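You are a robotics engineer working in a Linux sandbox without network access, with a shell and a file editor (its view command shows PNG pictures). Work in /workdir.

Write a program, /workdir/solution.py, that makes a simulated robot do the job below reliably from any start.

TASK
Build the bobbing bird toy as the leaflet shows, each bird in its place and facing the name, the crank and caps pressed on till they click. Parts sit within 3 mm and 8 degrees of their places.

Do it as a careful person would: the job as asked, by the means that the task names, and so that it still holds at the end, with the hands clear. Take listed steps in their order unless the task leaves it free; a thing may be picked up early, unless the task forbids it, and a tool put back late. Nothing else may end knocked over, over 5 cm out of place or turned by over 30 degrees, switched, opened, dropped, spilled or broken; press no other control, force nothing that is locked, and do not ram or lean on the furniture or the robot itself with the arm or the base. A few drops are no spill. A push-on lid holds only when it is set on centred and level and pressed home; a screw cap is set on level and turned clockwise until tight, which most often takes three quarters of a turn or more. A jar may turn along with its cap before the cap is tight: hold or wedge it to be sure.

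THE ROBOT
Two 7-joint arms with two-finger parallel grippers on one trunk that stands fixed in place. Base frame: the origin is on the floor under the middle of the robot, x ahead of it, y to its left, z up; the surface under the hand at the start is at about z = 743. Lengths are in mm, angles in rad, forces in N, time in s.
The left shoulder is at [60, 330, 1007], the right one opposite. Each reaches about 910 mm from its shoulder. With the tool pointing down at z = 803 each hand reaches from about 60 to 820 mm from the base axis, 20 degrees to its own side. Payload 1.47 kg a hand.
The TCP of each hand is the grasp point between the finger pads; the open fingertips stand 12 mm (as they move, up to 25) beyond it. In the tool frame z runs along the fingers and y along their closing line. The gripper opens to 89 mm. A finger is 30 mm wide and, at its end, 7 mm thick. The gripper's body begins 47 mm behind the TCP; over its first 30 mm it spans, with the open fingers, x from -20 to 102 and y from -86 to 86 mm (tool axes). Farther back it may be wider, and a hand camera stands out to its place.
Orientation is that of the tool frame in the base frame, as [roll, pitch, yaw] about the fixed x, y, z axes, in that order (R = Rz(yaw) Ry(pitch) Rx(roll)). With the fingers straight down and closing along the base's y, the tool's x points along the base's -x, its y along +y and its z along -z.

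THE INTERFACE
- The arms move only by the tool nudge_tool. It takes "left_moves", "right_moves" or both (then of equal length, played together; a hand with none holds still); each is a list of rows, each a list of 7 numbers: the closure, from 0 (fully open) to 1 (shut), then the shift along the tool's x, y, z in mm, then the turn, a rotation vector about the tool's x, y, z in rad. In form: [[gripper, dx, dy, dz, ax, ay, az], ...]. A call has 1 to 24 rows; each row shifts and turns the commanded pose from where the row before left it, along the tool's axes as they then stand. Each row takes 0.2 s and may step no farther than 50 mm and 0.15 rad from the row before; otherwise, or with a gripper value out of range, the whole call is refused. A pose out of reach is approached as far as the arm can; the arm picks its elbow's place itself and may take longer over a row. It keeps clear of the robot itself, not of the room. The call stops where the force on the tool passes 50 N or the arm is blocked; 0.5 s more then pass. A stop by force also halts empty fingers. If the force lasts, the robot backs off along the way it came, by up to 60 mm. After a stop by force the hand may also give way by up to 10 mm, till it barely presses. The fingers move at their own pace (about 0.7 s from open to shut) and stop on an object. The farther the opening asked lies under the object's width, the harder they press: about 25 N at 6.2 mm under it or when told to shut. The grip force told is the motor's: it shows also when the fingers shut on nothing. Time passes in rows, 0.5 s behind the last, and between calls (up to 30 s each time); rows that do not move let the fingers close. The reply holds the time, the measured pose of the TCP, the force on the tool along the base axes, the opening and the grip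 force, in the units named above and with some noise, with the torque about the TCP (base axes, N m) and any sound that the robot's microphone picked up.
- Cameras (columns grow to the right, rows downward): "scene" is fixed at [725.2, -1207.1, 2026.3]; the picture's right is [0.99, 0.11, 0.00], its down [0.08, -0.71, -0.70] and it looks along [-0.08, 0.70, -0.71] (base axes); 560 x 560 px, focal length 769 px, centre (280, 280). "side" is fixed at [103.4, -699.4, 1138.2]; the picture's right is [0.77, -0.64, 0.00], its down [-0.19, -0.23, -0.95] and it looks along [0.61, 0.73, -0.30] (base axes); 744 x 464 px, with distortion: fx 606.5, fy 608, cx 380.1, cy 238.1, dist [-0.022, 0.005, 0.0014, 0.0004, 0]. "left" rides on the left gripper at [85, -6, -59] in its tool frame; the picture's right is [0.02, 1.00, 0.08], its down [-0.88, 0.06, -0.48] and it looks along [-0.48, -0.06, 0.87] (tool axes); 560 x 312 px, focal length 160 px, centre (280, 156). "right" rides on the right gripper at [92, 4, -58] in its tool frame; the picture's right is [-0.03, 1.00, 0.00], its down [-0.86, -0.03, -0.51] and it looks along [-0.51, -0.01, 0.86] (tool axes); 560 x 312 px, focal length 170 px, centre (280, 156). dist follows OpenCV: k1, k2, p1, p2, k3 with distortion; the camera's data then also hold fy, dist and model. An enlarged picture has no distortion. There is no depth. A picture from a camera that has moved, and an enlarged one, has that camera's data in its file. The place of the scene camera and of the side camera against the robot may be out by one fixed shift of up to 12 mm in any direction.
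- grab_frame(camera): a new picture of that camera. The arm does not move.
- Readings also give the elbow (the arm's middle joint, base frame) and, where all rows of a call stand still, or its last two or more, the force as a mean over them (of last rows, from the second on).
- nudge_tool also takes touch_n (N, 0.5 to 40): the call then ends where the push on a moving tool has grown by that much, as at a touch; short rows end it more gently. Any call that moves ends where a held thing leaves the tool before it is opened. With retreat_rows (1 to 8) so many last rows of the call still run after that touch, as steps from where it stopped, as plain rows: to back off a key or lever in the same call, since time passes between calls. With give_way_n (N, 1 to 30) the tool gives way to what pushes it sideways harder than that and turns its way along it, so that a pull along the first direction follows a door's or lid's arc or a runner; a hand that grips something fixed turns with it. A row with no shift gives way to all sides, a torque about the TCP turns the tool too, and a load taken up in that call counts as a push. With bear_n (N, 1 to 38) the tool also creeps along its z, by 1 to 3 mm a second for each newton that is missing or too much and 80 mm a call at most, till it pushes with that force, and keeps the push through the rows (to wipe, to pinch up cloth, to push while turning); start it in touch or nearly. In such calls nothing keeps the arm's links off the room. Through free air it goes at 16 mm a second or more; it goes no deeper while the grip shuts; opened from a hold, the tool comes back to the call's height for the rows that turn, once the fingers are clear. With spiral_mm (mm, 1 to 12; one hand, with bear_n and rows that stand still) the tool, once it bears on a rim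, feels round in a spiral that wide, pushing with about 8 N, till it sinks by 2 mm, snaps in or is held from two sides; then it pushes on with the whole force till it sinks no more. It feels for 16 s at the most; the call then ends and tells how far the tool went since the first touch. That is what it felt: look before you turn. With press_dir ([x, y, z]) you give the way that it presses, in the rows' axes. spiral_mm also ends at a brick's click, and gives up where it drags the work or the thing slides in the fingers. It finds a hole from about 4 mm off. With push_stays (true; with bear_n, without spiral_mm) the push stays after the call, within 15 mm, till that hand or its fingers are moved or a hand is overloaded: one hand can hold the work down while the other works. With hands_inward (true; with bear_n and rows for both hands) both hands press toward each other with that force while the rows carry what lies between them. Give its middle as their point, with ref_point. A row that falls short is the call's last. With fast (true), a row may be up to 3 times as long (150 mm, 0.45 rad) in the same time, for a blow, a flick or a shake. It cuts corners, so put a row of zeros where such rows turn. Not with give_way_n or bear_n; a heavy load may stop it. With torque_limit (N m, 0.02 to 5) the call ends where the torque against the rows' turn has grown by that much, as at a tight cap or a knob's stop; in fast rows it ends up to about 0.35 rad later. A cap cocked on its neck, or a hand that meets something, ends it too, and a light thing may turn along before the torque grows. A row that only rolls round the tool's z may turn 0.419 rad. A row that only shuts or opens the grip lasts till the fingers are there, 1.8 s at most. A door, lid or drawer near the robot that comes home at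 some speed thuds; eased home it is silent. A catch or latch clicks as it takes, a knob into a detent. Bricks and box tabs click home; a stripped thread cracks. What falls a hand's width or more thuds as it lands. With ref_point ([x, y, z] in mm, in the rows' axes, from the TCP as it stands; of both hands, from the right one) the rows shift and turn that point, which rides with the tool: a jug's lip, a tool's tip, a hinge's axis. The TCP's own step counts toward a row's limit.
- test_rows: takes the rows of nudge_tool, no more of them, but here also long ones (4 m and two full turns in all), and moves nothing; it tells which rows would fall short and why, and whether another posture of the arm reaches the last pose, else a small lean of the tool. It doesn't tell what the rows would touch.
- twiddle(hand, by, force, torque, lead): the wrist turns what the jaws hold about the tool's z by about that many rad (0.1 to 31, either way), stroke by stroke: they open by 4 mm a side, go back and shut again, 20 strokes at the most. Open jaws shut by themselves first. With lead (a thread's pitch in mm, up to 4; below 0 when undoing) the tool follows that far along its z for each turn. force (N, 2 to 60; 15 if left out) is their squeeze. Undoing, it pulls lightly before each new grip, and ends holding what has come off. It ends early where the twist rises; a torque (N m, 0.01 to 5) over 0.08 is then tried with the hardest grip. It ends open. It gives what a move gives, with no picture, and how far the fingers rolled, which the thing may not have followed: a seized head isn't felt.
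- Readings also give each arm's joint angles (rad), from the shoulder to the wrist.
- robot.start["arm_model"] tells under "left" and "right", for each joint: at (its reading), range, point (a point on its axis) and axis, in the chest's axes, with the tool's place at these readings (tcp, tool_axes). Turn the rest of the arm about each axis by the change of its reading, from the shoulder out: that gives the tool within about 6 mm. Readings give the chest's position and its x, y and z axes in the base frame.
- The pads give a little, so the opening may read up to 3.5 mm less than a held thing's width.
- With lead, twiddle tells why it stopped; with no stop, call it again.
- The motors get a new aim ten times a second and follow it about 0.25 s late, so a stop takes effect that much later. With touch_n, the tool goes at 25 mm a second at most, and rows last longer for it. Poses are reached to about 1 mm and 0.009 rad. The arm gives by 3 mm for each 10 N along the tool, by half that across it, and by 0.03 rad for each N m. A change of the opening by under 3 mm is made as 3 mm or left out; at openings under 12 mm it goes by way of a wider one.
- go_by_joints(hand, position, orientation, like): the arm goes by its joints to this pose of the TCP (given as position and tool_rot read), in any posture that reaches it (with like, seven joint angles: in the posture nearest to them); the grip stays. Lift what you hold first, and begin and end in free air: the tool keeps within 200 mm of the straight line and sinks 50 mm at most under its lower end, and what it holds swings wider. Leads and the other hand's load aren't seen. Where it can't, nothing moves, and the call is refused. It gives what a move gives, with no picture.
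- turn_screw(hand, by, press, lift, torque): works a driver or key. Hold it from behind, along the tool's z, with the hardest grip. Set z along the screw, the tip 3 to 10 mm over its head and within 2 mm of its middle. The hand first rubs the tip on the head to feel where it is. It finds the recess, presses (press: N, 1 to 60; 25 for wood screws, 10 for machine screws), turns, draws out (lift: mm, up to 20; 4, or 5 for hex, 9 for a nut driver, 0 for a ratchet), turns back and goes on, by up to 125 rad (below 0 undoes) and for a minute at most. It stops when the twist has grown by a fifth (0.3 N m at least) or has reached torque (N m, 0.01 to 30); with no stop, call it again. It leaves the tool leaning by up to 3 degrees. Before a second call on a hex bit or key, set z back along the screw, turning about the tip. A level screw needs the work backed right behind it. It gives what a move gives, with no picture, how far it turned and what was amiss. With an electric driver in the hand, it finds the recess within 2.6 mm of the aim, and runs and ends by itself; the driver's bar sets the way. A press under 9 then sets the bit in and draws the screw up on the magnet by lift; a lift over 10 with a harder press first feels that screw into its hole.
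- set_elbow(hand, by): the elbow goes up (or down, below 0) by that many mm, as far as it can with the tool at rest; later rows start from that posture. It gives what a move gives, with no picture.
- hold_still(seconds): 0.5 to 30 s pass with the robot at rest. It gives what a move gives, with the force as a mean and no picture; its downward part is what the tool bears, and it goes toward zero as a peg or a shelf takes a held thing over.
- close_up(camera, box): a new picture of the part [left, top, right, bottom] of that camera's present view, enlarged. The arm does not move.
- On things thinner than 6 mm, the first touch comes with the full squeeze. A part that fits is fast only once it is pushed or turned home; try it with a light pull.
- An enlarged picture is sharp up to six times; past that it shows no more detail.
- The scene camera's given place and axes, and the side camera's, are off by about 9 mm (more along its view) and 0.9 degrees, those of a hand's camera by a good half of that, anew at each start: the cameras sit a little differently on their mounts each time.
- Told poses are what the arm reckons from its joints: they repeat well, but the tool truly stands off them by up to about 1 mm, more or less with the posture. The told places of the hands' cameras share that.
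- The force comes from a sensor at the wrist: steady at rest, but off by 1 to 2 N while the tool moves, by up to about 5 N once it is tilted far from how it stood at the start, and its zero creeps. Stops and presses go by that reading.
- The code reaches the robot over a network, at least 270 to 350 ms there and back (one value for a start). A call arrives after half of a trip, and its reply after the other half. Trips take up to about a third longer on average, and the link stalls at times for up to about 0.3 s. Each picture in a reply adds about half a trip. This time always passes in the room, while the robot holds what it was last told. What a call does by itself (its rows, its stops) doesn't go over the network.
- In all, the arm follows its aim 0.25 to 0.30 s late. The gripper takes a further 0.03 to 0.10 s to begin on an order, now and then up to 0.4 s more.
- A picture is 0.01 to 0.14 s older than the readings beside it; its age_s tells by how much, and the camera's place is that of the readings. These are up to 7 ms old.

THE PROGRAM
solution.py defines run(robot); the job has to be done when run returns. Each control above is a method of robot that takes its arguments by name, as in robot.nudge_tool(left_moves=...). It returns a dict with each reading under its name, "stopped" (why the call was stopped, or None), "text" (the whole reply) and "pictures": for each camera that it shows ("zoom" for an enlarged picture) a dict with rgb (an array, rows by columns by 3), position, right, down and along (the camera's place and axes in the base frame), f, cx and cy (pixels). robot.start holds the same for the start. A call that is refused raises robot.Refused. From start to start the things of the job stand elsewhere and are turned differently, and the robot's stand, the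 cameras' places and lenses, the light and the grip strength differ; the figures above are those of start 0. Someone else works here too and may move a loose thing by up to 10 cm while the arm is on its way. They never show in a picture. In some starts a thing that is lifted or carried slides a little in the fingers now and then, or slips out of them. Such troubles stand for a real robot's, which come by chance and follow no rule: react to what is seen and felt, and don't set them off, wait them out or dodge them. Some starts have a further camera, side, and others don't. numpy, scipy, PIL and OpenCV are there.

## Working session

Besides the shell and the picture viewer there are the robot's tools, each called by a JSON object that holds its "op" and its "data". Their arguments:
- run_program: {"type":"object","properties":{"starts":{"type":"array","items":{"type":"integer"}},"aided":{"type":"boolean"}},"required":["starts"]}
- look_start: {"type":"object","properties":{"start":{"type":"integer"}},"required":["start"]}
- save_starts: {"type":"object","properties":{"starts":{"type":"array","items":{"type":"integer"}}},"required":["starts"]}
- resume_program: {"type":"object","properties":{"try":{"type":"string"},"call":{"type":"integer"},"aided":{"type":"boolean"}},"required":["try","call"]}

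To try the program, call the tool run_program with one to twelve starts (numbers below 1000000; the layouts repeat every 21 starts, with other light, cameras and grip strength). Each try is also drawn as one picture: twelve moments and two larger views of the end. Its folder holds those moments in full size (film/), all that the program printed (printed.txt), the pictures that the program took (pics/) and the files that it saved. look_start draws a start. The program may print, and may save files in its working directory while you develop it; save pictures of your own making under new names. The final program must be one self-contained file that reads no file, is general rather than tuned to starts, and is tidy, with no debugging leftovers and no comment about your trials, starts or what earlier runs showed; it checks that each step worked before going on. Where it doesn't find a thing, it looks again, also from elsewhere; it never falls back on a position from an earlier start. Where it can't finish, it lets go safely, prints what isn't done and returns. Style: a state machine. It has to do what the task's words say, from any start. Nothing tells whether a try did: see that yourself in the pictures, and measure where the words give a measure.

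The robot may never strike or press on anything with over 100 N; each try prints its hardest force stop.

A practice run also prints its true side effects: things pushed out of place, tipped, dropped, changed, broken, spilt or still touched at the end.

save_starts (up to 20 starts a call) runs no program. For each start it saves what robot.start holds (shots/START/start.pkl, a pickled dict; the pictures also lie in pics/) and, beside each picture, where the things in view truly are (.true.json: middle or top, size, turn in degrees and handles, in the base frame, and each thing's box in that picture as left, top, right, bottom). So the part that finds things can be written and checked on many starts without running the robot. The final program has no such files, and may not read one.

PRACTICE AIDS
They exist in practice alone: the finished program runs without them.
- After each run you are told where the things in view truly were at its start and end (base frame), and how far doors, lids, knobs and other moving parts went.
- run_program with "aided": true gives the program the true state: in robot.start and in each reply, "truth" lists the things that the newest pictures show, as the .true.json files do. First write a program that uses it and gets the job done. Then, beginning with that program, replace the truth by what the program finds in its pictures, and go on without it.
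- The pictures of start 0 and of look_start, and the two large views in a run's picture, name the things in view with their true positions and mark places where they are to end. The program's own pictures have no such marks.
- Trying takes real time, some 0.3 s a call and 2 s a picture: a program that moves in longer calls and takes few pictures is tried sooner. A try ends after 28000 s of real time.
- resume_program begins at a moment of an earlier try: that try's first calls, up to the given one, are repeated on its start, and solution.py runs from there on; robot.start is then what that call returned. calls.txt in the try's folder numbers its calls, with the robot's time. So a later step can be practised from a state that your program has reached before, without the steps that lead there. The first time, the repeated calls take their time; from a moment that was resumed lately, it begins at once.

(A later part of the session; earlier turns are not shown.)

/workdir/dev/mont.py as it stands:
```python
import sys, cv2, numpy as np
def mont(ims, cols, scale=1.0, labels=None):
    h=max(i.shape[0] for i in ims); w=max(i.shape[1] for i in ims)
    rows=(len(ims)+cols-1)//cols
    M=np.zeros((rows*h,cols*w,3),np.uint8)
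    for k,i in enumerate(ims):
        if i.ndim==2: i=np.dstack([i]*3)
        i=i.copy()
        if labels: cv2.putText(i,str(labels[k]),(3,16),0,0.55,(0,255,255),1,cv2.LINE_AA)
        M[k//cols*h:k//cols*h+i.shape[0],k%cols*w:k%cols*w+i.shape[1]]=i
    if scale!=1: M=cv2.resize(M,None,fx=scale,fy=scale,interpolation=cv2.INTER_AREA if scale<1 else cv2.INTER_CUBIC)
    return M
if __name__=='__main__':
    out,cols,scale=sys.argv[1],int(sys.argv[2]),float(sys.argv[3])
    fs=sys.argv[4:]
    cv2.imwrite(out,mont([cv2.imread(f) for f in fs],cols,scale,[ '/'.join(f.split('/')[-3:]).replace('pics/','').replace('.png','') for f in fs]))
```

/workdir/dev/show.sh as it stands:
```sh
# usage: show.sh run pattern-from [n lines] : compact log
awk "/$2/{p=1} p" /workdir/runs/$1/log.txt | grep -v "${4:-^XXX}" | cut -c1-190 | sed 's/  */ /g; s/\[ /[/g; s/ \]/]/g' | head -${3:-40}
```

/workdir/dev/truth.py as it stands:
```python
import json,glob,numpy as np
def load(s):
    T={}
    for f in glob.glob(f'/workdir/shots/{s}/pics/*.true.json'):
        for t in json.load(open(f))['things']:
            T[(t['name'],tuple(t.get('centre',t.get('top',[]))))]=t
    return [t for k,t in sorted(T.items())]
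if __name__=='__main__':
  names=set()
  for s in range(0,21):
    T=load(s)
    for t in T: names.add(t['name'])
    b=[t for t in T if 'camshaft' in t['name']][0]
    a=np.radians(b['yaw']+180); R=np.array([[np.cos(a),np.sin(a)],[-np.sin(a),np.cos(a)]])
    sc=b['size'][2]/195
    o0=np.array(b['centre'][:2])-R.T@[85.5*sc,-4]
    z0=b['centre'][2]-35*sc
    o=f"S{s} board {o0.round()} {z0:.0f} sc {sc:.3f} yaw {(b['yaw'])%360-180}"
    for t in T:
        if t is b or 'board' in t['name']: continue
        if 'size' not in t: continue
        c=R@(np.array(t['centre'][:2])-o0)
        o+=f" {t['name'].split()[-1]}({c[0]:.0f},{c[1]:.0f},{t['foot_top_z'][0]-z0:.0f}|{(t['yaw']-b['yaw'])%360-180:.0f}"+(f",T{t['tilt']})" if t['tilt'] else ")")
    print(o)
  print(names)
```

```bash
cd /workdir && cat src/d_vision.py src/g_sight.py; cat dev/env.py
```

```text
# --------------------------------------------------------------------------- pictures


def camera_pose(data):
    """The camera's pose as a picture's data tell it."""
    along = unit(data["along"])
    return frames(data["position"], unit(np.cross(data["down"], along)), along)


class Picture:
    """One picture, with its camera's pose and the bodies that may hide something in it."""

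    SHADES = 100  # kept for each unit of the Lab colours

    def __init__(self, data, pose, screens=(), mat_tint=0.0):
        self.pose, self.screens, self.mat_tint = pose, list(screens), mat_tint
        self.f, self.centre = data["f"], np.array([data["cx"], data["cy"]]) - 0.5
        self.rgb = np.asarray(data["rgb"], np.uint8)
        self.size = np.array(self.rgb.shape[1::-1])
        lab = cv2.GaussianBlur(cv2.cvtColor(self.rgb / np.float32(255), cv2.COLOR_RGB2Lab), (0, 0), 0.7)
        self.lab = np.int16(lab * np.float32([1, 1.5, 1.5]) * self.SHADES)

    @property
    def eye(self):
        return self.pose[:3, 3]

    def project(self, points):
        local = (points - self.eye) @ self.pose[:3, :3]
        return self.centre + self.f * local[..., :2] / np.maximum(local[..., 2:], 1e-3)

    def holds(self, pixels, border=2):
        return np.all((pixels >= border) & (pixels <= self.size - 1 - border), axis=-1)

    def pixels_per_mm(self, point):
        return self.f / max((point - self.eye) @ self.pose[:3, 2], 1.0)

    def shows(self, points, screens=(), margin=0.5):
        """Whether points lie in the picture and nothing known stands before them."""
        seen = self.holds(self.project(points))
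        for shape, pose in self.screens + list(screens):
            back = inv(pose)
            seen[seen] = ~shape.hides(apply(back, points[seen]), apply(back, self.eye), margin)
        return seen

    def colours(self, points):
        return sample(self.rgb, self.project(points)) / 255

    def tints(self, points):
        return -np.diff(np.log(self.colours(points) + 0.02), axis=-1)

    def painted(self, points, tints):
        """How well (0 to 1) the colours seen at some points agree with a paint, or each with its own."""
        tints = np.asarray(tints)
        return 1 / (1 + (norm((self.tints(points) - self.mat_tint - tints[..., :2]) / tints[..., 2:]) / 2.4) ** 6)

    def edge_map(self, low, high, reach):
        """For each of eight directions, how clear an edge runs within reach (pixels) of each pixel in a window."""
        reach, window = int(np.clip(round(reach), 1, 12)), self.lab[low[1]:high[1] + 1, low[0]:high[0] + 1]
        dx, dy = (cv2.Sobel(window, cv2.CV_32F, *order, scale=1 / 8 / self.SHADES) for order in ((1, 0), (0, 1)))
        even, odd = (dy * dy - dx * dx) @ np.ones(3, np.float32), (-2 * dx * dy) @ np.ones(3, np.float32)
        power = np.hypot(even, odd) + 1e-6
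        clarity = np.clip(1.3 * (power ** 0.5 - 0.7) / (power ** 0.5 + 1.5), 0, 1)
        disc = cv2.getStructuringElement(cv2.MORPH_ELLIPSE, (2 * reach + 1, 2 * reach + 1))
        layers = []
        for angle in np.arange(8, dtype=np.float32) * np.float32(np.pi / 4):
            layer = np.uint8(255 * clarity * np.clip(2.5 * (even * np.cos(angle) + odd * np.sin(angle)) / power - 1.2, 0, 1))
            near = cv2.blur(cv2.dilate(layer, disc), (reach | 1, reach | 1))
            layers.append(cv2.addWeighted(near, 0.78, layer, 0.22, 0))
        return np.array(layers)


def sample(image, pixels):
    """An image's values between its pixels, for an array of pixels of any form."""
    flat = pixels.reshape(-1, 2).astype(np.float32)
    padded = np.zeros((len(flat) // 1024 + 1, 1024, 2), np.float32)
    padded.reshape(-1, 2)[:len(flat)] = flat
    values = cv2.remap(image, padded, None, cv2.INTER_LINEAR, borderMode=cv2.BORDER_REPLICATE)
    return values.reshape((-1,) + image.shape[2:])[:len(flat)].reshape(pixels.shape[:-1] + image.shape[2:])


class Outline:
    """The edges of a posed shape that a picture should show, and the picture's edges near them."""

    PEAKS = 3

    def __init__(self, picture, shape, pose, screens=()):
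        index, weights = shape.seen_edges(apply(inv(pose), picture.eye))
        world = apply(pose, shape.points[index])
        seen = picture.shows(world, screens)
        self.picture, self.index, world = picture, index[seen], world[seen]
        self.points = shape.points[self.index]
        self.pixels = picture.project(world)
        along = picture.project(world + 0.1 * shape.tangents[self.index] @ pose[:3, :3].T) - self.pixels
        self.along = unit(along)
        self.across = self.along[:, ::-1] * [1, -1]
        self.weights = weights[seen] * shape.lengths[self.index] * norm(along) * 10

    def find_edges(self, reach):
        """Notes the clearest edges of the same direction within reach (pixels) of each sample."""
        steps = np.arange(-int(reach) - 2, int(reach) + 3)
        grid = (self.pixels[:, None, None] + self.across[:, None, None] * steps[:, None]
                + self.along[:, None, None] * np.array([-1.5, 0, 1.5])[:, None, None])
        colours = sample(self.picture.lab, grid) / np.float32(Picture.SHADES)
        profile = colours.mean(1)
        slope = norm(profile[:, 2:] - profile[:, :-2]) / 2
        askew = norm(colours[:, 2, 2:-2] - colours[:, 0, 2:-2]) / 3
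        before, here, after = slope[:, :-2], slope[:, 1:-1], slope[:, 2:]
        peak = (here > before) & (here >= after) & (askew < 0.6 * here)
        offsets = steps[2:-2] + 0.5 * (before - after) / np.minimum(before - 2 * here + after, -1e-6)
        strength = np.where(peak, np.maximum(here - 0.7, 0) / (here + 1.5), 0)
        best = np.argsort(-strength, axis=1)[:, :self.PEAKS]
        self.strength = np.take_along_axis(strength, best, 1)
        self.offsets = np.where(self.strength > 0, np.take_along_axis(offsets, best, 1), 0)
        return self

    def moved_by(self, pose):
        """How far (pixels) each sample moves across its edge when the shape takes this pose."""
        return dot(self.picture.project(apply(pose, self.points)) - self.pixels, self.across)

    def misses(self, moved, spread):
        """The distance from each moved sample to its likeliest edge, and how likely that edge is."""
        gaps = self.offsets - moved[..., None]
        belief = self.strength / (1 + (gaps / spread) ** 2) ** 2
        best = belief.argmax(-1)[..., None]
        return np.take_along_axis(gaps, best, -1)[..., 0], np.take_along_axis(belief, best, -1)[..., 0]


def fit_edges(pictures, shape, place, doubts, reaches, screens=(), slack=0.3):
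    """Finds the values x for which the shape, posed by place(x, picture), lies on the pictures' edges.

    doubts tell how far each value may stray from 0, reaches (mm) how far edges are sought round by
    round, and slack (mm) how far a camera may stand off its place. Returns x, and for each picture
    the share of the outline that was found.
    """
    n = len(doubts)
    doubts = np.r_[doubts, np.full(3 * len(pictures), slack)]
    x = np.zeros(len(doubts))

    def posed(values, k):
        return shift(*values[n + 3 * k:n + 3 * k + 3]) @ place(values[:n], pictures[k])

    for reach in reaches:
        views = []
        for k, picture in enumerate(pictures):
            pose = posed(x, k)
            zoom = picture.pixels_per_mm(apply(pose, shape.centre))
            outline = Outline(picture, shape, pose, screens).find_edges(max(reach * zoom, 2.5))
            slopes = np.zeros((len(outline.points), len(x)))
            for j in [*range(n), *range(n + 3 * k, n + 3 * k + 3)]:
                slopes[:, j] = outline.moved_by(posed(x + 1e-4 * np.eye(len(x))[j], k)) / 1e-4
            views.append((outline, slopes, max(reach * zoom / 2, 0.8)))
        step = np.zeros(len(x))
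        for _ in range(6):
            matrix, pull = np.diag(doubts ** -2.0), -x / doubts ** 2
            for outline, slopes, spread in views:
                moved = slopes @ step
                gaps, belief = outline.misses(moved, spread)
                weights = 0.3 * belief * outline.weights / spread ** 2
                matrix += slopes.T @ (slopes * weights[:, None])
                pull += slopes.T @ (weights * (gaps + moved))
            step = np.linalg.solve(matrix, pull)
        x += step
    found = [np.sum(outline.weights * np.minimum(outline.misses(slopes @ step, 2 * spread)[1] / 0.4, 1))
             / max(outline.weights.sum(), 20) for outline, slopes, spread in views]
    return x[:n], np.array(found)


def nudged(pose, x, about):
    """A pose shifted by x[:3] and turned by x[3:6] about a point given in its own axes."""
    return shift(*x[:3]) @ turn(x[3:6], apply(pose, about)) @ pose



def match_edges(picture, shape, poses, spots, reach, count=64):
    """How much of the shape's outline a picture has, for each pose shifted to each of some nearby spots."""
    middle, corners = spots.mean(0), apply(poses, shape.corners).reshape(-1, 3)
    bounds = zip(spots.min(0) + corners.min(0) - reach, spots.max(0) + corners.max(0) + reach)
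    pixels = np.clip(picture.project(np.array(list(itertools.product(*bounds)))), 0, picture.size - 1).astype(int)
    low, high = pixels.min(0), pixels.max(0)
    layers = picture.edge_map(low, high, reach * picture.pixels_per_mm(middle))
    shifts, centre = np.float32((spots - middle) @ picture.pose[:3, :3]), np.float32(picture.centre + 0.5 - low)
    scores = np.zeros((len(poses), len(spots)))
    for k, pose in enumerate(inv(picture.pose) @ shift(*middle) @ poses):
        index, weights = shape.edges_toward(inv(pose)[:3, 3])
        points, tangents = apply(pose, shape.points[index]), shape.tangents[index] @ pose[:3, :3].T
        along = tangents[:, :2] - points[:, :2] * tangents[:, 2:] / points[:, 2:]
        run = np.cumsum(weights * shape.lengths[index] * norm(along))
        picked = np.searchsorted(run, (np.arange(count) + 0.5) * run[-1] / count)
        direction = np.round(np.arctan2(along[picked, 1], along[picked, 0]) * 8 / np.pi).astype(int) % 8
        x, y, z = np.float32(points[picked]).T[:, None] + shifts.T[..., None]
        columns = np.clip(picture.f * x / z + centre[0], 0, layers.shape[2] - 1).astype(int)
        rows = np.clip(picture.f * y / z + centre[1], 0, layers.shape[1] - 1).astype(int)
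        scores[k] = layers[direction, rows, columns].mean(1) / 255
    return scores


def search(pictures, shape, poses, spots, reach, screens=(), count=1):
    """The likeliest distinct placings of a shape: one of the poses, shifted to one of the spots."""
    scores, views = np.zeros((len(poses), len(spots)), np.float32), np.full(len(spots), 0.3)
    cells = np.unique(spots[:, :2] // (40 * reach), axis=0, return_inverse=True)[1].ravel()
    middles = spots + apply(poses, shape.centre[None]).mean(0)
    for picture in pictures:
        seen = picture.shows(middles, screens)
        views += seen
        for cell in np.unique(cells[seen]):
            chosen = seen & (cells == cell)
            scores[:, chosen] += match_edges(picture, shape, poses, spots[chosen], reach)
    best, found = scores.max(0, initial=0) / views, []
    while len(found) < count and best.max(initial=0) > 0:
        k = best.argmax()
        found.append((best[k], shift(*spots[k]) @ poses[scores[:, k].argmax()]))
        best[norm(spots - spots[k]) < 4 * reach] = 0
    return found


def grid(xs, ys, step, z=0.0):
    """Points spread over a level rectangle."""
    x, y = np.mgrid[xs[0]:xs[1] + 1e-6:step, ys[0]:ys[1] + 1e-6:step].reshape(2, -1)
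    return np.c_[x, y, np.full(len(x), z)]


def headings(pose, degrees):
    """A pose turned about the upright through the origin by each of some angles."""
    return np.array([turn(Z * angle) @ pose for angle in np.radians(degrees)])


# --------------------------------------------------------------------------- finding things

SURE, LIKELY = 0.72, 0.58  # likeness at which a sighting is trusted at once, and when nothing better shows


def stretch(factor):
    return np.diag([factor, factor, factor, 1.0])


def find_board(pictures, height):
    """The board's pose and scale: its mat is the dark oblong with bright table all round."""
    step, shape, best = 5, mat_shape(1.0), (-np.inf,)
    inner, outer = (tuple(((2 * BOARD_HALF[::-1] * share + extra) // step).astype(int) | 1)
                    for share, extra in ((0.98, 0), (0.98, 70)))
    for heading in headings(np.eye(4), np.arange(-30, 31, 3)):
        points = apply(shift(640, 0, height) @ heading, grid((-400, 400), (-750, 750), step))
        brightness, views = np.zeros((2, len(points)))
        for picture in pictures:
            seen, red = picture.shows(points), picture.colours(points)[:, 0]
            brightness += seen * np.clip(red / np.percentile(red[seen], 75) - 0.72, -0.2, 0.2)
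            views += seen
        chart = (brightness / np.maximum(views, 1)).reshape(800 // step + 1, -1)
        within, around = (cv2.boxFilter(chart, -1, size, normalize=False, borderType=cv2.BORDER_CONSTANT).ravel()
                          for size in (inner, outer))
        contrast = around - 1.4 * within
        if contrast.max() > best[0]:
            best = (contrast.max(), shift(*points[contrast.argmax()]) @ heading)
    pose = best[1]

    def place(x, picture):
        return shift(*x[:3]) @ pose @ turn(Z * x[3]) @ stretch(0.98 + x[4])

    x, found = fit_edges(pictures, shape, place, [30, 30, 3, 0.1, 0.03], (25, 15, 8, 5), slack=4)
    return place([*x[:4], 0.02], None), 0.98 + x[4], found.max()


def fit_pose(pictures, shape, pose, doubts, reaches, screens=()):
    """The pose near a given one that lies on the pictures' edges; doubts are for its shift and its turn."""
    def place(x, _=None):
        return nudged(pose, x, shape.centre)

    slack = 0.6 if len(pictures) > 1 else 0.01
    return place(fit_edges(pictures, shape, place, doubts, reaches, screens, slack)[0])


def free_doubts(shape):
    return [10, 10, 10] + [10 / shape.radius] * 3


def level_doubts(shape):
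    return [10, 10, 0.01, 1e-5, 1e-5, 10 / shape.radius]


def calibrate(pictures, hands, frame, scale):
    """Finds how the cameras truly sit on the hands, from pictures of the frame from many sides and ranges.

    hands tells for each picture which of the two took it. Returns a correction of each camera's pose,
    the frame's pose, the kit's scale, and the share of the frame's outline found in each picture.
    """
    shape, sighted = frame_shape(scale), []
    poses = headings(shift(*-frame[:3, 3]) @ frame, np.add.outer((0, 180), range(-6, 7, 3)).ravel())
    for picture in pictures:
        ray = unit(picture.eye - apply(frame, shape.centre))
        spots = np.vstack([frame[:3, 3] + grid((-27, 27), (-27, 27), 3) + ray * depth for depth in range(-32, 33, 8)])
        scores = match_edges(picture, shape, poses, spots, 3)
        pose = shift(*spots[scores.max(0).argmax()]) @ poses[scores.max(1).argmax()]
        sighted.append(fit_pose([picture], shape, pose, free_doubts(shape), (4, 2, 1)))
< truncated lines 295-297 >
...= frame @ turn(Z * (np.median(wrap(2 * turns)) / 2 + np.pi * (np.cos(turns).sum() < 0)))

    def correction(x, hand):
        return shift(*x[5 + 6 * hand:8 + 6 * hand]) @ turn(x[8 + 6 * hand:11 + 6 * hand])

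    def standing(x):
        return frame @ shift(*x[:3]) @ turn(Z * x[3])

    def place(x, picture):
        camera = picture.pose @ correction(x, hands[pictures.index(picture)])
        return picture.pose @ inv(camera) @ standing(x) @ stretch(1 + x[4])

    def misses(x):
        apart = [(picture.project(apply(place(x, picture), shape.corners))
                  - picture.project(apply(pose, shape.corners))) / picture.pixels_per_mm(pose[:3, 3])
                 for picture, pose in zip(pictures, sighted)]
        return np.r_[np.ravel(apart), x / doubts]

    doubts = np.array([30, 30, 30, 0.1, 0.05] + ([8] * 3 + [0.012] * 3) * 2)
    rough = least_squares(misses, 0 * doubts, x_scale=doubts, loss="soft_l1", f_scale=0.5, max_nfev=40).x
    fine, found = fit_edges(pictures, shape, lambda x, picture: place(rough + x, picture), doubts, (2, 1, 0.7))
    x = rough + fine
    return [correction(x, hand) for hand in (0, 1)], standing(x), scale * (1 + x[4]), found


def outline_found(pictures, shape, pose, screens=()):
    """The share of a posed shape's outline that the pictures have; of several, each may be aimed a little amiss."""
    found = whole = 0.0
    for picture in pictures:
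        zoom = picture.pixels_per_mm(apply(pose, shape.centre))
        spread, amiss = max(zoom, 1.6), 0.005 * picture.f * (len(pictures) > 1)
        outline = Outline(picture, shape, pose, screens).find_edges(2 * spread + amiss)
        shifts = grid((-1, 1), (-1, 1), 0.25)[:, :2]
        belief = outline.misses(amiss * shifts @ outline.across.T, spread)[1]
        found += np.max(np.minimum(belief / 0.4, 1) @ outline.weights * (1 - 0.08 * dot(shifts, shifts))) / zoom
        whole += outline.weights.sum() / zoom
    return found / max(whole, shape.radius)


def skin_in_view(picture, shape, pose, screens):
    """Which of a posed shape's skin points face the camera, and which of them the picture shows."""
    eye = apply(inv(pose), picture.eye)
    facing = dot(shape.normals, unit(eye - shape.skin)) > 0.3
    facing[facing] = ~shape.hides(shape.skin[facing], eye, -0.2)
    seen = facing.copy()
    seen[facing] = picture.shows(apply(pose, shape.skin[facing]), screens)
    return facing, seen


def exposure(picture, shape, pose, screens):
    """The share of a posed shape that is in a picture's view."""
    facing, seen = skin_in_view(picture, shape, pose, screens)
    return seen.sum() / max(facing.sum(), 1)


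def likeness(pictures, shape, pose, screens=()):
    """How well (0 to 1) the pictures show the shape in a pose, by its outline and by its paints."""
    skin, tints = apply(pose, shape.skin), np.array([TINTS[paint] for paint in shape.paints])
    painted = whole = 0.0
    for picture in pictures:
        seen = skin_in_view(picture, shape, pose, screens)[1]
        painted += picture.painted(skin[seen], tints[seen]).sum()
        whole += seen.sum()
    return outline_found(pictures, shape, pose, screens) * min(0.4 + painted / max(whole, 1), 1)


def fit_in_fingers(picture, tool, shape, in_hand, screens):
    """How a part sits in the fingers, between which it may have slid and turned, and how much of it is found."""
    def fit(start, doubts):
        def place(x, _=None):
            return tool @ shift(*x[:3]) @ turn(x[3:], (0, 0, 15)) @ start

        x = fit_edges([picture], shape, place, doubts, (3, 1.5, 0.8, 0.5), screens, 0.01)[0]
        return inv(tool) @ place(x), outline_found([picture], shape, place(x), screens), norm(x * [1, 1, 1, 20, 20, 20])

    best = fit(in_hand, [0.5, 0.3, 0.5, 0.02, 0.03, 0.02])
    if best[1] < 0.7 or best[2] > 1.2:
        poses = np.array([tool @ turn(Y * angle, (0, 0, 15)) @ in_hand for angle in np.radians(range(-45, 46, 3))])
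        slides = grid((-14, 14), (-8, 20), 1)[:, [0, 2, 1]] @ tool[:3, :3].T
        scores = match_edges(picture, shape, shift(*-tool[:3, 3]) @ poses, tool[:3, 3] + slides, 1)
        starts = [inv(tool) @ shift(*slides[scores[k].argmax()]) @ poses[k] for k in np.argsort(-scores.max(1))[:4]]
        fits = [fit(start, [5, 0.5, 5, 0.04, 0.3, 0.04]) for start in [best[0], *starts]]
        best = max(fits, key=lambda found: found[1] + 0.05 * (found is fits[0]))
    return best[:2]


def right_way_round(pictures, part, pose, screens):
    """Some parts look much the same end for end; one small feature tells which way they point."""
    shape = part.shape
    if part.kind == "camshaft":
        other, feature = turn(np.pi * np.array([np.cos(CAM_PHASES[1]), np.sin(CAM_PHASES[1]), 0])), shape.solids[1:2]
    elif part.kind == "frame":
        other, feature = turn(np.pi * Z), [solid for solid in shape.solids if solid.paint == "pale"]
    elif part.kind == "deck":
        return max((pose, pose @ turn(np.pi * Z)), key=lambda way: likeness(pictures, shape, way, screens))
    else:
        return pose
    rest = Bulk([solid for solid in shape.solids if solid not in feature])
    feature = Shape(feature, step=1.0)
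    return max((pose, pose @ other), key=lambda way: likeness(pictures, feature, way, [*screens, (rest, way)]))


def bedded(shape, pose, terrain):
    """A level pose lifted and tipped as uneven ground under the shape asks."""
    skin, middle = apply(pose, shape.skin), apply(pose, shape.centre)
    lift = np.maximum(terrain.height(skin) - skin[:, 2], terrain.height(skin).min() - skin[:, 2].min() - 5)
    levers = np.c_[np.ones(len(skin)), (skin - middle)[:, :2]]
    rise, along_x, along_y = linprog([1, 0, 0], -levers, -lift, bounds=[(None, None), (-0.4, 0.4), (-0.4, 0.4)]).x
    return nudged(pose, [0, 0, rise, along_y, -along_x, 0], shape.centre)


def sightings(pictures, part, spots, screens, terrain, count):
    """Pairs of likeness and pose, the best first, for where a part may lie on one of some spots."""
    shape, found = part.shape, []
    reach = 4 if shape.radius > 60 else 2
    spots = spots[np.all(spots[:, :2] // 2 % (reach // 2) == 0, axis=1)]
    for rank, underside in enumerate(part.undersides):
        poses = part.lying(underside)
        middles = spots + np.minimum(apply(poses[0], shape.centre), 12 if part.kind == "frame" else 40)
        probes = middles + np.outer((0, 16) if part.kind == "bird" else 0, Z)[:, None]
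        votes, views = np.zeros((2, len(spots)))
        for picture in pictures:
            seen = picture.shows(middles, screens)
            votes += seen * picture.painted(probes, TINTS[part.paint]).max(0)
            views += seen
        for _, rough in search(pictures, shape, poses, spots[votes > 0.45 * views], reach, screens, count + 1):
            near = [picture for picture in pictures if picture.shows(apply(rough, shape.corners)).mean() > 0.5]
            reaches = (1.5 * reach, reach, 2, 1)
            level = fit_pose(near, shape, rough, level_doubts(shape), reaches, screens)
            found.append((likeness(near, shape, level, screens) - 0.02 * bool(rank), level))
            for start in [level] + [bedded(shape, rough, terrain)] * (reach > 2):
                pose = fit_pose(near, shape, start, free_doubts(shape), reaches, screens)
                found.append((likeness(near, shape, pose, screens) - 0.02 * bool(rank) - 0.04, pose))
    return sorted(found, key=lambda sighting: -sighting[0])


def joined(part, members):
    """The shape of a part together with others that are built into it."""
    solids = [solid.moved(inv(part.pose) @ member.pose) for member in members for solid in member.shape.solids]
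    return Shape(part.shape.solids + solids, step=3.0) if members else part.shape


def find_toy(pictures, frame, members, height):
    """Where the frame has gone, with the parts that are built into it; its old pose if it isn't seen."""
    toy = joined(frame, members)
    spots = grid((-130, 130), (-130, 130), 5, height) + frame.pose[:3, 3] * [1, 1, 0]
    for _, rough in search(pictures, toy, headings(np.eye(4), range(0, 360, 5)), spots, 4, count=4):
        pose = fit_pose(pictures, toy, rough, level_doubts(toy), (6, 4, 2, 1))
        pose = pose if len(members) > 1 else right_way_round(pictures, frame, pose, [])
        LOG("toy", likeness(pictures, toy, pose), pose[:3, 3])
        if likeness(pictures, toy, pose) > LIKELY:
            return pose
    return frame.pose


def read_bird_order(picture, sheet):
    """The birds' paints from the far end to the crank, as the leaflet's view from above has them.

    sheet is the leaflet's pose, with x up the page and y to its left. Also tells how sure (0 to 1) that is.
    """
    middles, best = apply(sheet, grid((10, 110), (-230, 230), 2)), (0, None)
    for pitch in (25, 28, 31):
        columns = [middles[:, None] + [sheet[:3, :3] @ (up, -k * pitch / 2, 0) for up in (-6, 0, 6)]
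                   for k in range(-3, 4)]
        light = [picture.colours(column).mean((1, 2)) for column in columns]
        deck = np.mean([picture.painted(column, TINTS["dark"]) for column in columns[::2]], axis=(0, 2))
        deck *= picture.shows(columns[0][:, 1]) & picture.shows(columns[-1][:, 1])
        birds = [{"red": picture.painted(columns[k], TINTS["red"]).mean(1),
                  "green": picture.painted(columns[k], TINTS["green"]).mean(1),
                  "pale": np.clip(2 * light[k] / (np.max(light[::2], axis=0) + 0.01) - 2, 0, 1)} for k in (1, 3, 5)]
        for order in itertools.permutations(BIRD_NAMES):
            sureness = np.max(deck * np.prod([bird[paint] for bird, paint in zip(birds, order)], axis=0))
            best = max(best, (sureness, order), key=lambda reading: reading[0])
    return best
import sys,pickle,time,glob,json,os
sys.path.insert(0,'/workdir/dev')
from mont import mont
import truth
for f in sorted(glob.glob('/workdir/src/*.py')): exec(compile(open(f).read(),f,'exec'))
np.set_printoptions(suppress=True,precision=2,linewidth=200)
def LOG(*a): print(*[np.round(x,2) if isinstance(x,(np.ndarray,float)) else x for x in a])
KEEP={}
def dec(d): return dict(d,rgb=cv2.imdecode(d['rgb'],1))
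def rec(s):
    f=sorted(glob.glob(f'/workdir/runs/*{s}/rec.pkl' if isinstance(s,str) else f'/workdir/runs/*_start{s}/rec.pkl'))[-1]; R=pickle.load(open(f,'rb'))
    if 'log' not in R:
        R['log']=[]; g=open(f.replace('rec.pkl','calls.pkl'),'rb')
        while g.peek(1): R['log'].append(pickle.load(g))
    return R
def bgr(p): return (np.clip((p.rgb[:,:,::-1]/255)**0.8,0,1)*255).astype(np.uint8)
def draw(pic,items,k=2,crop=True,size=None):
    im=cv2.resize(bgr(pic),None,fx=k,fy=k,interpolation=cv2.INTER_CUBIC); allp=[]
    for shape,pose in items:
        o=Outline(pic,shape,pose,[i for i in items if i[1] is not pose]); P=(o.pixels+.5)*k-.5; allp.append(P)
        for p in P: cv2.circle(im,(int(p[0]*16),int(p[1]*16)),12,(255,255,0),-1,cv2.LINE_AA,4)
    P=np.vstack(allp if crop is True or not crop else allp[:crop])
    if crop and len(P):
        a=np.maximum(P.min(0)-25*k,0).astype(int); b=(P.max(0)+25*k).astype(int); im=im[a[1]:b[1],a[0]:b[0]]
    if size:
        f=min(size[0]/im.shape[1],size[1]/im.shape[0]); im=cv2.resize(im,None,fx=f,fy=f,interpolation=cv2.INTER_AREA)
    return im
def euler(T): return np.degrees(Rotation.from_matrix(T[:3,:3]).as_euler('xyz'))
def true_board(s):
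    T=truth.load(s%21 if s>39 else s); sh=[t for t in T if 'camshaft' in t['name']][0]; cr=[t for t in T if 'crank' in t['name']][0]; f=[t for t in T if 'frame' in t['name']][0]
    sc=sh['size'][2]/200; b=[t for t in T if 'project board' in t['name']]
    yaw=(b[0]['yaw']+45)%90-45 if b else cr['yaw'] if s%21!=18 else 4
    B=turn(Z*np.radians(yaw)); B[:3,3]=np.array(sh['centre'])-B[:3,:3]@[88*sc,-4,0]
    if b: B[:2,3]=b[0]['centre'][:2]
    B[2,3]=f['foot_top_z'][0]
    return B,sc,T
def load_views(s,fixes=None):
    R=rec(s); K=R['keep']
    class Rb: start=R['start']
    bench=Bench(Rb); out=[]
    if fixes is not None:
        for a,f in zip(bench.arms,fixes): a.set_mount(a.mount@f)
    for tag,side,d in K['pics']:
        a=bench.arms[side=='right']; p=Picture(dec(d),d['tool']@a.mount,[(a.hand(88)[0],d['tool'])]); p.tag=tag; p.side=side; out.append(p)
    return bench,K,out
def SHOW(*a): pass
def DUMP(*a): pass
def TEST(*a): return False
class Replay:
    """Plays a recorded run back to the program, call by call."""
    class Refused(Exception): pass
    def __init__(s,R,n=0): s.R=R; s.start=R['start']; s.n=n
    def __getattr__(s,name):
        def call(**kw):
            nm,k,r=s.R['log'][s.n]; s.n+=1
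            assert nm==name,(s.n,nm,name)
            if isinstance(r,str): raise s.Refused(r)
            return dict(r,pictures={c:dec(v) for c,v in r['pictures'].items()})
        return call
def restore(R,n,state=None):
    """The job as it was at the last dump at or before call n."""
    key=[k for k in R['keep'] if k[0]<=n and state in(None,k[1])][-1]; K=R['keep'][key]
    job=Job(Replay(R,key[0])); b=job.bench; b.set_board(K['board'],K['scale']); b.parts=[]
    for kind,paint,pose,ih in K['parts']:
        p=Part(kind,b.scale,paint); p.pose,p.in_hand=pose,ih; b.parts.append(p)
    job.frame=b.parts[0]; P=lambda i:None if i is None else b.parts[i]
    last=[r for _,_,r in R['log'][:key[0]] if not isinstance(r,str) and 'left_position' in r][-1]
    for a,(m,tm,tint,cl,load,*_) in zip(b.arms,K['arms']): a.set_mount(m); a.mat_tint=tint; a.closure=cl; a.load=P(load); a.note(last); a.aim=a.pose
    if K['steps']:
        inv_names={v:k for k,v in BIRD_NAMES.items()}
        job.steps=building_steps(job.frame,[inv_names[s[0]] for s in K['steps'][-3:]],b.scale)
        for s,(_,i,l) in zip(job.steps,K['steps']): s.part=P(i); s.loose=l
        job.step=None if K['step'] is None else job.steps[K['step']]
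    if K['hold']: h=K['hold']; job.hold=Hold(h[0],P(h[1]),b.arms[h[2]],*h[3:])
    job.goal=K['goal']; return job
def views(R,job,a,b):
    """The mosaics taken in calls a..b."""
    out=[]; n=a-1; log=R['log']
    while n<min(b,len(log)):
        if log[n][0]!='close_up': n+=1; continue
        last=[r for _,_,r in log[:n] if not isinstance(r,str) and 'left_position' in r][-1]
        side=log[n][1]['camera']; arm=job.bench.arms[side=='right']; m=n+1; B=lambda i:np.array(log[i][1]['box'])
        while m<len(log) and log[m][0]=='close_up' and log[m][1]['camera']==side and abs((B(m)[2]-B(m)[0])-(B(n)[2]-B(n)[0]))<1e-6 and (abs(B(m)[0]-B(m-1)[2])<1e-6 or abs(B(m)[1]-B(m-1)[3])<1e-6): m+=1
        shots=[dec(log[i][2]['pictures']['zoom']) for i in range(n,m)]; w=sum(abs(B(i)[1]-B(n)[1])<1e-6 for i in range(n,m))
        tool=camera_pose(shots[0])@inv(arm.told_mount)
        p=Picture({**shots[0],'rgb':np.vstack([np.hstack([s['rgb'] for s in shots[k:k+w]]) for k in range(0,len(shots),w)])},tool@arm.mount,[(arm.hand(last[side+'_finger_gap'])[0],tool)],arm.mat_tint)
        p.n=m; p.tiles=m-n; p.side=side; p.tool=tool; out.append(p); n=m
    return out
```

```bash
cd /workdir && for r in runs/012_start0 runs/012_start26 runs/012_start12 runs/011_start28 runs/011_start31; do echo $r; grep -h "short" $r/log.txt | cut -c1-200 | sed 's/  */ /g; s/\[ /[/g; s/ \]/]/g' | sed 's/ x \[.*F/ F/' | head -48; done
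```

```text
runs/012_start0
[75] short camshaft 34.74 [0.5 1.86 34.74] MISS 0 right tool [-1.93 7.99 -33.77] base [0.58 1.89 34.7] F [-1.2 0.1 0.4]
[99] short camshaft 18.44 [-2.33 0.42 18.44] MISS 0 right tool [-0.36 6.84 -17.28] base [-2.33 0.42 18.44] F [-0.6 0.8 0.]
[147] short camshaft 32.82 [0.02 -0.92 32.83] MISS 0 right tool [0.97 8.79 -31.59] base [0.07 -0.84 32.8] F [-0.3 0.5 0.4]
[170] short camshaft 43.76 [0.63 0.7 43.75] MISS 0 right tool [0.04 11.5 -42.22] base [0.66 0.74 43.74] F [-1.7 -0.3 1.8]
[285] short crank -0.06 [0.85 -0.18 0.09] MISS 0 left tool [0.06 0.93 0.04] base [0.93 -0.06 -0.02] F [0.3 3.3 0.5]
[331] short deck -0.48 [0.29 -0.42 -0.48] MISS 0 right tool [0.28 -0.35 0.48] base [0.3 -0.33 -0.48] F [-1.7 -0.5 3.9]
[354] short cap 0.24 [0.8 -0.07 0.24] MISS 0 right tool [0.87 0.36 -0.09] base [0.92 -0.03 0.23] F [-1.3 -0.2 4.5]
[395] short cap 7.18 [-0.58 1.34 7.18] MISS 0 right tool [-2.36 0.29 -6.9] base [-0.64 1.33 7.15] F [-0.5 1.4 -0.4]
[403] short cap 8.44 [-0.43 0.74 8.44] MISS 1 right tool [-3.53 0.75 -7.68] base [0.07 1.1 8.42] F [-0.7 -0.1 0.2]
[409] short cap 9.52 [0.13 -0.12 9.52] MISS 2 right tool [-5.5 -0.72 -7.75] base [-0.18 -1.08 9.47] F [-0.4 -0.3 0.7]
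[416] short cap 0.51 [-0.15 0.25 0.51] MISS 3 right tool [0.98 0.31 -1.22] base [-0.61 1.37 0.55] F [-2.6 -1.1 4.8]
[447] short rod 23.31 [-0.35 -0.1 23.32] MISS 0 left tool [-11.68 -0.38 -20.19] base [-0.3 -0.35 23.33] F [0.6 0. -0.9]
[453] short rod 23.41 [-0.5 -0.68 23.42] MISS 1 left tool [-11.8 -0.09 -20.21] base [0.03 -0.1 23.41] F [0. 0.2 -0.3]
[460] short rod 24.32 [0.3 0.19 24.32] MISS 2 left tool [-12.59 -0.94 -20.81] base [0. -0.96 24.32] F [0.1 0. -0.1]
[466] short rod 23.11 [-0.45 -0.67 23.11] MISS 3 left tool [-10.9 0.15 -20.41] base [-1.09 0.34 23.11] F [-0.7 0. -0.7]
[472] short rod 24.29 [0.29 -0.34 24.29] MISS 4 left tool [-14.46 -0.63 -19.67] base [2.02 -0.93 24.32] F [0.4 0.3 -0.1]
[480] short rod 23.7 [-0.82 -0.47 23.7] MISS 5 left tool [-9.71 -1.33 -21.71] base [-2.17 -0.9 23.71] F [0.3 -0.1 -0.8]
[487] short rod 23.39 [-0.19 -0.94 23.38] MISS 6 left tool [-11.82 0.3 -20.22] base [0.66 0.24 23.41] F [0.4 -0.4 0.]
[493] short rod 24.39 [-0.02 -0.2 24.39] MISS 7 left tool [-12.61 -1.88 -20.92] base [0.71 -1.98 24.41] F [0.3 0.1 -0.2]
[499] short rod 24.1 [-0.23 -0.31 24.09] MISS 8 left tool [-9.97 0.39 -22.03] base [-1.73 0.64 24.12] F [0.4 -0.2 -0.3]
[506] short rod 23.07 [-0.44 -0.47 23.07] MISS 9 left tool [-12.42 0.2 -19.51] base [1.61 0. 23.07] F [0.5 -0.1 -0.5]
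[513] short rod 24.1 [-0.34 -1. 24.1] MISS 10 left tool [-10.85 -3.15 -21.57] base [-1.13 -2.96 24.14] F [0.4 0.1 -0.1]
[564] short rod -1.41 [0.26 -0.15 -1.41] MISS 0 right tool [-0.74 0.45 1.19] base [0.43 -0.12 -1.4] F [0. -1.3 1.6]
[586] short rod 1.6 [0.79 -0.64 1.6] MISS 0 left tool [1.85 0.43 -1.09] base [1.3 -0.64 1.65] F [1.1 0.3 4.3]
[607] short rod -0.56 [0.93 0.07 -0.56] MISS 0 left tool [0.95 -0.22 0.91] base [1.23 0.03 -0.53] F [-0.6 0.7 3.4]
[629] short red bird -1.22 [0.13 0.35 -1.22] MISS 0 right tool [-0.01 -0.58 1.18] base [-0. 0.59 -1.17] F [-0.8 -1. 2.9]
[654] short white bird 0.92 [1.27 1.61 0.93] MISS 0 right tool [1.93 1.05 -0.91] base [1.32 1.74 0.93] F [-0.7 -0.2 5.]
[678] short green bird -1.32 [0.73 -0.27 -1.32] MISS 0 right tool [0.54 0.12 1.45] base [0.77 -0.23 -1.32] F [-0.4 -0.8 2.9]
runs/012_start26
[74] short camshaft 0.21 [0.36 0.39 0.21] MISS 0 right tool [0.45 0.39 -0.16] base [0.45 0.36 0.23] F [-0.8 -0.8 4.5]
[99] short crank -0.72 [0.45 0.67 -0.06] MISS 0 right tool [-0.67 -0.36 0.11] base [0.45 0.62 -0.1] F [0. -3.3 -0.2]
[125] short deck -0.39 [0.13 0.32 -0.39] MISS 0 right tool [0.27 0.22 0.39] base [0.24 0.24 -0.39] F [-1.5 -0.6 3.4]
[144] short cap 7.6 [-0.16 0.02 7.6] MISS 0 left tool [-0.02 -0.12 -7.6] base [-0.15 -0.09 7.6] F [-1. 0.9 -0.6]
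[151] short cap 7.89 [0.42 -0.12 7.88] MISS 1 left tool [-0.54 -0.22 -7.88] base [-0.02 -0.61 7.88] F [-1.1 0.9 0.2]
[157] short cap 8.02 [-0.09 -0.71 8.02] MISS 2 left tool [0.08 0.23 -8.02] base [0.13 0.23 8.02] F [-0.9 0.8 -0.3]
[164] short cap 9.38 [0.11 -0.16 9.38] MISS 3 left tool [-1.33 0.27 -9.36] base [0.65 -1.05 9.38] F [-0.8 1.1 0.2]
[171] short cap 1.12 [0.63 -0.38 1.12] MISS 4 left tool [0.21 -0.54 -1.13] base [-0.6 0. 1.12] F [-0.3 1.3 4.9]
[194] short cap 1.28 [-0.22 0.46 1.28] MISS 0 right tool [0.46 -0.14 -1.28] base [-0.27 0.38 1.28] F [0.1 0.4 1.4]
[219] short rod 0.01 [0.16 -0.66 0.01] MISS 0 left tool [-0.28 -0.65 -0.02] base [0.19 -0.68 0.01] F [-1. 1.8 4.1]
[241] short rod -0.06 [-0.18 -0.37 -0.06] MISS 0 left tool [-0.07 0.37 0.04] base [-0.11 -0.36 -0.06] F [-0.4 1.6 2.9]
[260] short rod 27.69 [0.19 0. 27.69] MISS 0 left tool [5.01 -0.15 -27.23] base [0.23 -0.07 27.69] F [-0.1 0.9 0.2]
[267] short rod -0.11 [0.19 -0.23 -0.11] MISS 1 left tool [-0.1 0.73 0.08] base [-0.18 -0.71 -0.1] F [0.1 0.9 2.6]
[287] short red bird -1.01 [0.52 0.08 -1.01] MISS 0 right tool [-0.46 0.08 1.09] base [0.65 -0.01 -0.99] F [0.5 0.1 2.6]
[307] short white bird -1.08 [0.37 -0.03 -1.08] MISS 0 right tool [-0.64 -0.11 1.07] base [0.6 -0.18 -1.08] F [0.2 -0.1 3.7]
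[326] short green bird 8.59 [0.82 0.96 8.6] MISS 0 right tool [-0.84 1.06 -8.64] base [1.17 0.94 8.62] F [0.2 0.3 1.1]
[334] short green bird 8.64 [0.96 -0.27 8.64] MISS 1 right tool [-0.22 -0.66 -8.65] base [0.39 -0.74 8.64] F [0.5 0.6 1.]
[344] short green bird 8.71 [0.47 0.36 8.71] MISS 2 right tool [-0.49 1.42 -8.74] base [0.94 1.28 8.72] F [0.1 0.5 1.3]
[353] short green bird 8.71 [0.74 -0.23 8.71] MISS 3 right tool [-1.14 -0.96 -8.75] base [1.29 -1.16 8.7] F [0. 0.5 1.6]
[361] short green bird 8.71 [1.09 0.33 8.71] MISS 4 right tool [0.63 0.88 -8.69] base [-0.23 0.92 8.71] F [0.3 0.5 1.2]
[370] short green bird -2.63 [0.2 -0.39 -2.63] MISS 5 right tool [-1.55 0.56 2.58] base [1.53 0.37 -2.63] F [0.6 0.4 2.1]
runs/012_start12
[89] short camshaft 34.05 [0.19 0.6 34.05] MISS 0 left tool [-0.69 -0.42 -34.05] base [0.18 0.63 34.05] F [-0.6 0.1 0.9]
[118] short camshaft 31.15 [0.44 0.78 31.15] MISS 0 left tool [-0.16 -0.72 -31.15] base [0.44 0.78 31.15] F [0.2 0.1 0.4]
[231] short crank 0.5 [0.91 0.41 -0.02] MISS 0 left tool [-0.52 -0.92 0.05] base [0.97 0.43 -0.05] F [-0.7 4.2 2.9]
[258] short deck 0.58 [0.44 0.78 0.58] MISS 0 right tool [-0.97 -0.25 -0.42] base [0.35 0.85 0.58] F [-1.8 -1.2 3.6]
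[295] short cap 8.6 [-0.11 -0.06 8.6] MISS 0 right tool [-0.15 -0.04 -8.6] base [-0.14 -0.1 8.6] F [-0.4 -0.3 -0.2]
[301] short cap 9.27 [-0.12 0.1 9.27] MISS 1 right tool [-0.51 0.67 -9.25] base [0.44 0.4 9.27] F [-0.4 0. 0.]
[307] short cap 8.4 [-0.04 0.71 8.4] MISS 2 right tool [-0.03 -0.18 -8.41] base [-0.29 -0.23 8.4] F [-0.1 -0.4 -0.4]
[313] short cap 8.5 [0.15 -0.61 8.5] MISS 3 right tool [0.27 0.41 -8.49] base [-0.37 0.39 8.49] F [-0.4 -0.5 -0.4]
[319] short cap 10.15 [-0.16 0.68 10.15] MISS 4 right tool [-1.19 1.08 -10.1] base [1.16 0.4 10.15] F [-0.4 0. 0.]
[326] short cap 1.91 [0.41 0.46 1.91] MISS 5 right tool [0.83 -0.51 -1.95] base [-1.02 -0.21 1.91] F [-0.2 0.1 1.2]
runs/011_start28
[116] short camshaft 0.25 [0.34 -0.06 0.25]
[139] short crank -0.15 [0.6 0.13 -0.67]
[186] short deck -0.51 [0.41 -0.13 -0.51]
[204] short cap 8.45 [0.56 0.07 8.45]
[211] short cap 9.01 [0.66 0.2 9.01]
[217] short cap 9.08 [0.37 -0.46 9.08]
[223] short cap 9.43 [0.69 0.62 9.43]
[229] short cap 1.05 [0.84 0.7 1.05]
[250] short cap 1.23 [-0.18 -0.15 1.23]
[300] short rod 0.61 [0.92 -0.19 0.61]
[319] short rod 0.17 [0.52 -0.01 0.17]
[358] short rod -0.59 [0.08 0.79 -0.59]
[457] short red bird -0.61 [0.42 -0.16 -0.61]
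[478] short white bird 9.43 [0.6 0.47 9.43]
[484] short white bird -1.04 [1.27 0.22 -1.04]
[543] short green bird -0.99 [0.74 0.16 -0.99]
runs/011_start31
[91] short camshaft 0.7 [0.63 -0.47 0.7]
[114] short crank -0.16 [0.1 0.22 0.52]
[161] short deck 0.43 [-0.24 0.25 0.43]
[178] short cap 8.64 [0.17 -0.01 8.64]
[186] short cap 2.01 [0.25 0.22 2.01]
[207] short cap 0.81 [0.21 0.16 0.81]
[230] short rod 23.34 [-0.14 0.23 23.34]
[236] short rod 24.16 [0.53 0.25 24.16]
[242] short rod -0.04 [0.14 -0.3 -0.04]
[260] short rod 0.64 [0.25 0.16 0.64]
[280] short rod 1.57 [1.04 -0.63 1.57]
[307] short red bird -0.96 [0.43 1.18 -0.97]
[342] short white bird 0.33 [0.44 0.41 0.33]
[376] short green bird -1.15 [0.37 0.01 -1.15]
```

```bash
cd /workdir && ls runs; grep -h -E "spiral|bear_n|give_way" runs/*/log.txt | cut -c1-330 | head -30
```

```text
005_start21
006_start4
008_start42
008_start43
008_start45
008_start48
008_start49
008_start52
008_start53
008_start54
008_start56
008_start60
008_start62
009_start14
009_start20
009_start4
010_start14
010_start23
010_start26
010_start4
011_start0
011_start1
011_start12
011_start14
011_start23
011_start26
011_start28
011_start31
012_start0
012_start1
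012_start12
012_start14
012_start23
012_start26
  [108] 190s nudge r [555.4, -125.5, 804.7] F[-2.7, -11.1, 3.7] gap 37.6 {'bear_n': 15} {"right joints allow a turn about the tool's z of": [4.712, -2.793], 'heard': 'snap'}
  [109] 192s nudge r [559.5, -114.7, 802.9] F[-3.3, -17.8, 2.2] gap 37.6 {'bear_n': 25} {"right joints allow a turn about the tool's z of": [4.538, -2.793]}
  [110] 194s nudge r [563.8, -103.0, 802.7] F[-8.8, -32.8, 8.0] gap 37.6 {'bear_n': 38} {"right joints allow a turn about the tool's z of": [4.538, -2.793]}
  [290] 527s nudge l [523.7, 244.5, 814.2] F[-3.8, 10.4, 1.8] gap 36.7 {'bear_n': 15} {"left joints allow a turn about the tool's z of": [2.094, -4.887], 'heard': 'snap'}
  [291] 529s nudge l [527.5, 236.5, 813.8] F[-5.3, 19.6, 3.5] gap 36.7 {'bear_n': 25} {"left joints allow a turn about the tool's z of": [2.094, -4.712]}
  [292] 531s nudge l [534.0, 223.1, 813.0] F[-8.4, 30.4, 4.5] gap 36.7 {'bear_n': 38} {"left joints allow a turn about the tool's z of": [2.793, -4.712]}
  [109] 198s nudge r [550.1, -149.8, 807.8] F[-0.9, -12.2, 1.6] gap 38.7 {'bear_n': 15} {"right joints allow a turn about the tool's z of": [4.887, -2.618]}
  [110] 200s nudge r [551.6, -140.4, 807.3] F[-2.1, -20.9, 3.9] gap 38.7 {'bear_n': 25} {"right joints allow a turn about the tool's z of": [4.887, -2.618], 'heard': 'snap'}
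  [111] 202s nudge r [553.9, -131.1, 807.2] F[-3.1, -33.5, 6.3] gap 38.7 {'bear_n': 38} {"right joints allow a turn about the tool's z of": [4.712, -2.618]}
```

```bash
cd /workdir && sh dev/show.sh 012_start26 '^\[13[5-9]\]' 60 'settle'
```

```text
[135] grasp [0.3 0.11 -0.57]
 [136] 262s nudge l [649.9, 226.7, 778.3] F[0.0, 0.7, 0.2] gap 18.0 
 [137] 264s nudge l [649.4, 227.1, 848.8] F[0.1, 0.8, 0.2] gap 18.0 
[138] in hand cap 0.99 0.36 [0.45 -0.17 -0.07] [0.35 0.31 0.06]
[138] == CARRY
[138] vantage [0. 0. 0.]
 [139] 267s go_by l [617.7, -9.6, 898.3] F[0.0, 0.6, -0.2] gap 18.0 
[139] == LINE_UP
[140] in hand cap 0.98 0.36 [0.12 -0.07 -0.11] [0.02 -0.09 0.11]
[141] refit frame 0.92 [-0.02 0.64 0.3] [0.2 0.13 -0.18]
[142] host [-0.15 0.44 -0.]
[142] == INSERT
 [143] 270s nudge l [618.4, -7.9, 882.1] F[0.0, 0.7, 0.3] gap 18.0 
 [144] 272s nudge l [618.4, -8.1, 876.7] F[-1.0, 0.9, -0.6] gap 18.0 {'touch_n': 6} {'stopped': 'stopped in row 6 (left hand): the force on the tool changed by as much as was asked; the c',
[144] short cap 7.6 [-0.16 0.02 7.6] MISS 0 left tool [-0.02 -0.12 -7.6] base [-0.15 -0.09 7.6] x [-0.38 0.92 0.] F [-1. 0.9 -0.6]
 [145] 274s nudge l [617.8, -8.8, 899.7] F[-0.2, 0.6, 0.0] gap 18.0 
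[145] == LINE_UP
[146] in hand cap 0.98 0.36 [0.18 0.01 -0.25] [-0.12 -0. 0.11]
[147] refit frame 0.89 [0.38 0.3 -0.2] [-0.02 0.01 -0.07]
[148] host [-0.33 0.46 -0.]
[148] == INSERT
 [149] 277s nudge l [618.3, -7.7, 882.3] F[-0.3, 0.8, 0.1] gap 18.0 
 [150] 278s nudge l [618.0, -8.8, 882.5] F[0.0, 0.8, 0.1] gap 18.0 
 [151] 280s nudge l [618.8, -8.5, 876.5] F[-1.1, 0.9, 0.2] gap 18.0 {'touch_n': 6} {'stopped': 'stopped in row 6 (left hand): the force on the tool changed by as much as was asked; the c', 
[151] short cap 7.89 [0.42 -0.12 7.88] MISS 1 left tool [-0.54 -0.22 -7.88] base [-0.02 -0.61 7.88] x [-0.38 0.92 0.] F [-1.1 0.9 0.2]
 [152] 282s nudge l [617.7, -9.5, 899.4] F[-0.2, 0.8, 0.1] gap 18.0 
[152] == LINE_UP
[153] in hand cap 1.0 0.36 [0.19 -0.01 -0.44] [-0.12 0.69 0.08]
[154] refit frame 0.89 [-0.28 -0.13 -0.01] [0.01 0.01 0.01]
[155] host [-0.28 0.41 -0.]
[155] == INSERT
 [156] 285s nudge l [618.8, -7.4, 882.2] F[-0.3, 0.8, 0.0] gap 18.0 
 [157] 287s nudge l [618.9, -7.9, 876.2] F[-0.9, 0.8, -0.3] gap 18.0 {'touch_n': 6} {'stopped': 'stopped in row 5 (left hand): the force on the tool changed by as much as was asked; the c',
[157] short cap 8.02 [-0.09 -0.71 8.02] MISS 2 left tool [0.08 0.23 -8.02] base [0.13 0.23 8.02] x [-0.38 0.92 -0.01] F [-0.9 0.8 -0.3]
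 [158] 289s nudge l [618.2, -9.2, 899.4] F[-0.3, 0.8, 0.0] gap 18.0 
[158] == LINE_UP
[159] in hand cap 0.99 0.36 [0.08 -0.05 -0.08] [0.35 0.02 0.11]
[160] refit frame 0.89 [0.03 0.06 0.02] [-0. -0.01 -0.02]
[161] host [-0.3 0.42 -0.]
[161] == INSERT
 [162] 292s nudge l [619.0, -9.7, 881.8] F[-0.1, 1.1, 0.1] gap 18.0 
 [163] 293s nudge l [619.1, -9.7, 882.2] F[-0.3, 0.9, 0.1] gap 18.0 
 [164] 295s nudge l [619.5, -9.4, 877.5] F[-0.8, 1.1, 0.2] gap 18.0 {'touch_n': 6} {'stopped': 'stopped in row 5 (left hand): the force on the tool changed by as much as was asked; the c', 
[164] short cap 9.38 [0.11 -0.16 9.38] MISS 3 left tool [-1.33 0.27 -9.36] base [0.65 -1.05 9.38] x [-0.38 0.92 -0.01] F [-0.8 1.1 0.2]
 [165] 297s nudge l [617.9, -9.3, 899.9] F[-0.2, 0.9, -0.1] gap 18.0 
[165] == LINE_UP
[166] in hand cap 1.0 0.36 [0.03 -0.01 -0.19] [0.1 0.48 0.1]
[167] refit frame 0.89 [0.05 -0.05 -0.04] [0. 0.01 -0.]
[168] host [-0.31 0.43 -0.]
[168] == INSERT
 [169] 300s nudge l [616.5, -7.4, 881.7] F[-0.4, 0.7, 0.2] gap 18.0 
 [170] 301s nudge l [617.9, -7.8, 881.7] F[-0.4, 0.3, 0.2] gap 18.0 
 [171] 303s nudge l [618.1, -8.1, 869.0] F[-0.3, 1.3, 4.9] gap 18.0 {'touch_n': 6} 
[171] short cap 1.12 [0.63 -0.38 1.12] MISS 4 left tool [0.21 -0.54 -1.13] base [-0.6 0. 1.12] x [-0.39 0.92 -0.02] F [-0.3 1.3 4.9]
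 [172] 305s nudge l [617.7, -8.1, 868.7] F[2.6, -0.1, 6.5] gap 18.0 
[172] press 8 6.51 0.3 [-0.4 0. -0.3]
 [173] 306s nudge l [618.0, -8.0, 868.1] F[0.8, 0.4, 10.0] gap 18.0 {'heard': 'snap'}
[173] press 13 10.0 0.9 [-0.1 0.1 -0.9]
 [174] 309s nudge l [617.3, -8.1, 869.2] F[-0.2, 1.3, -1.3] gap 18.0 
[174] seated cap 1 [-0.17 -0.38 1.32]
```

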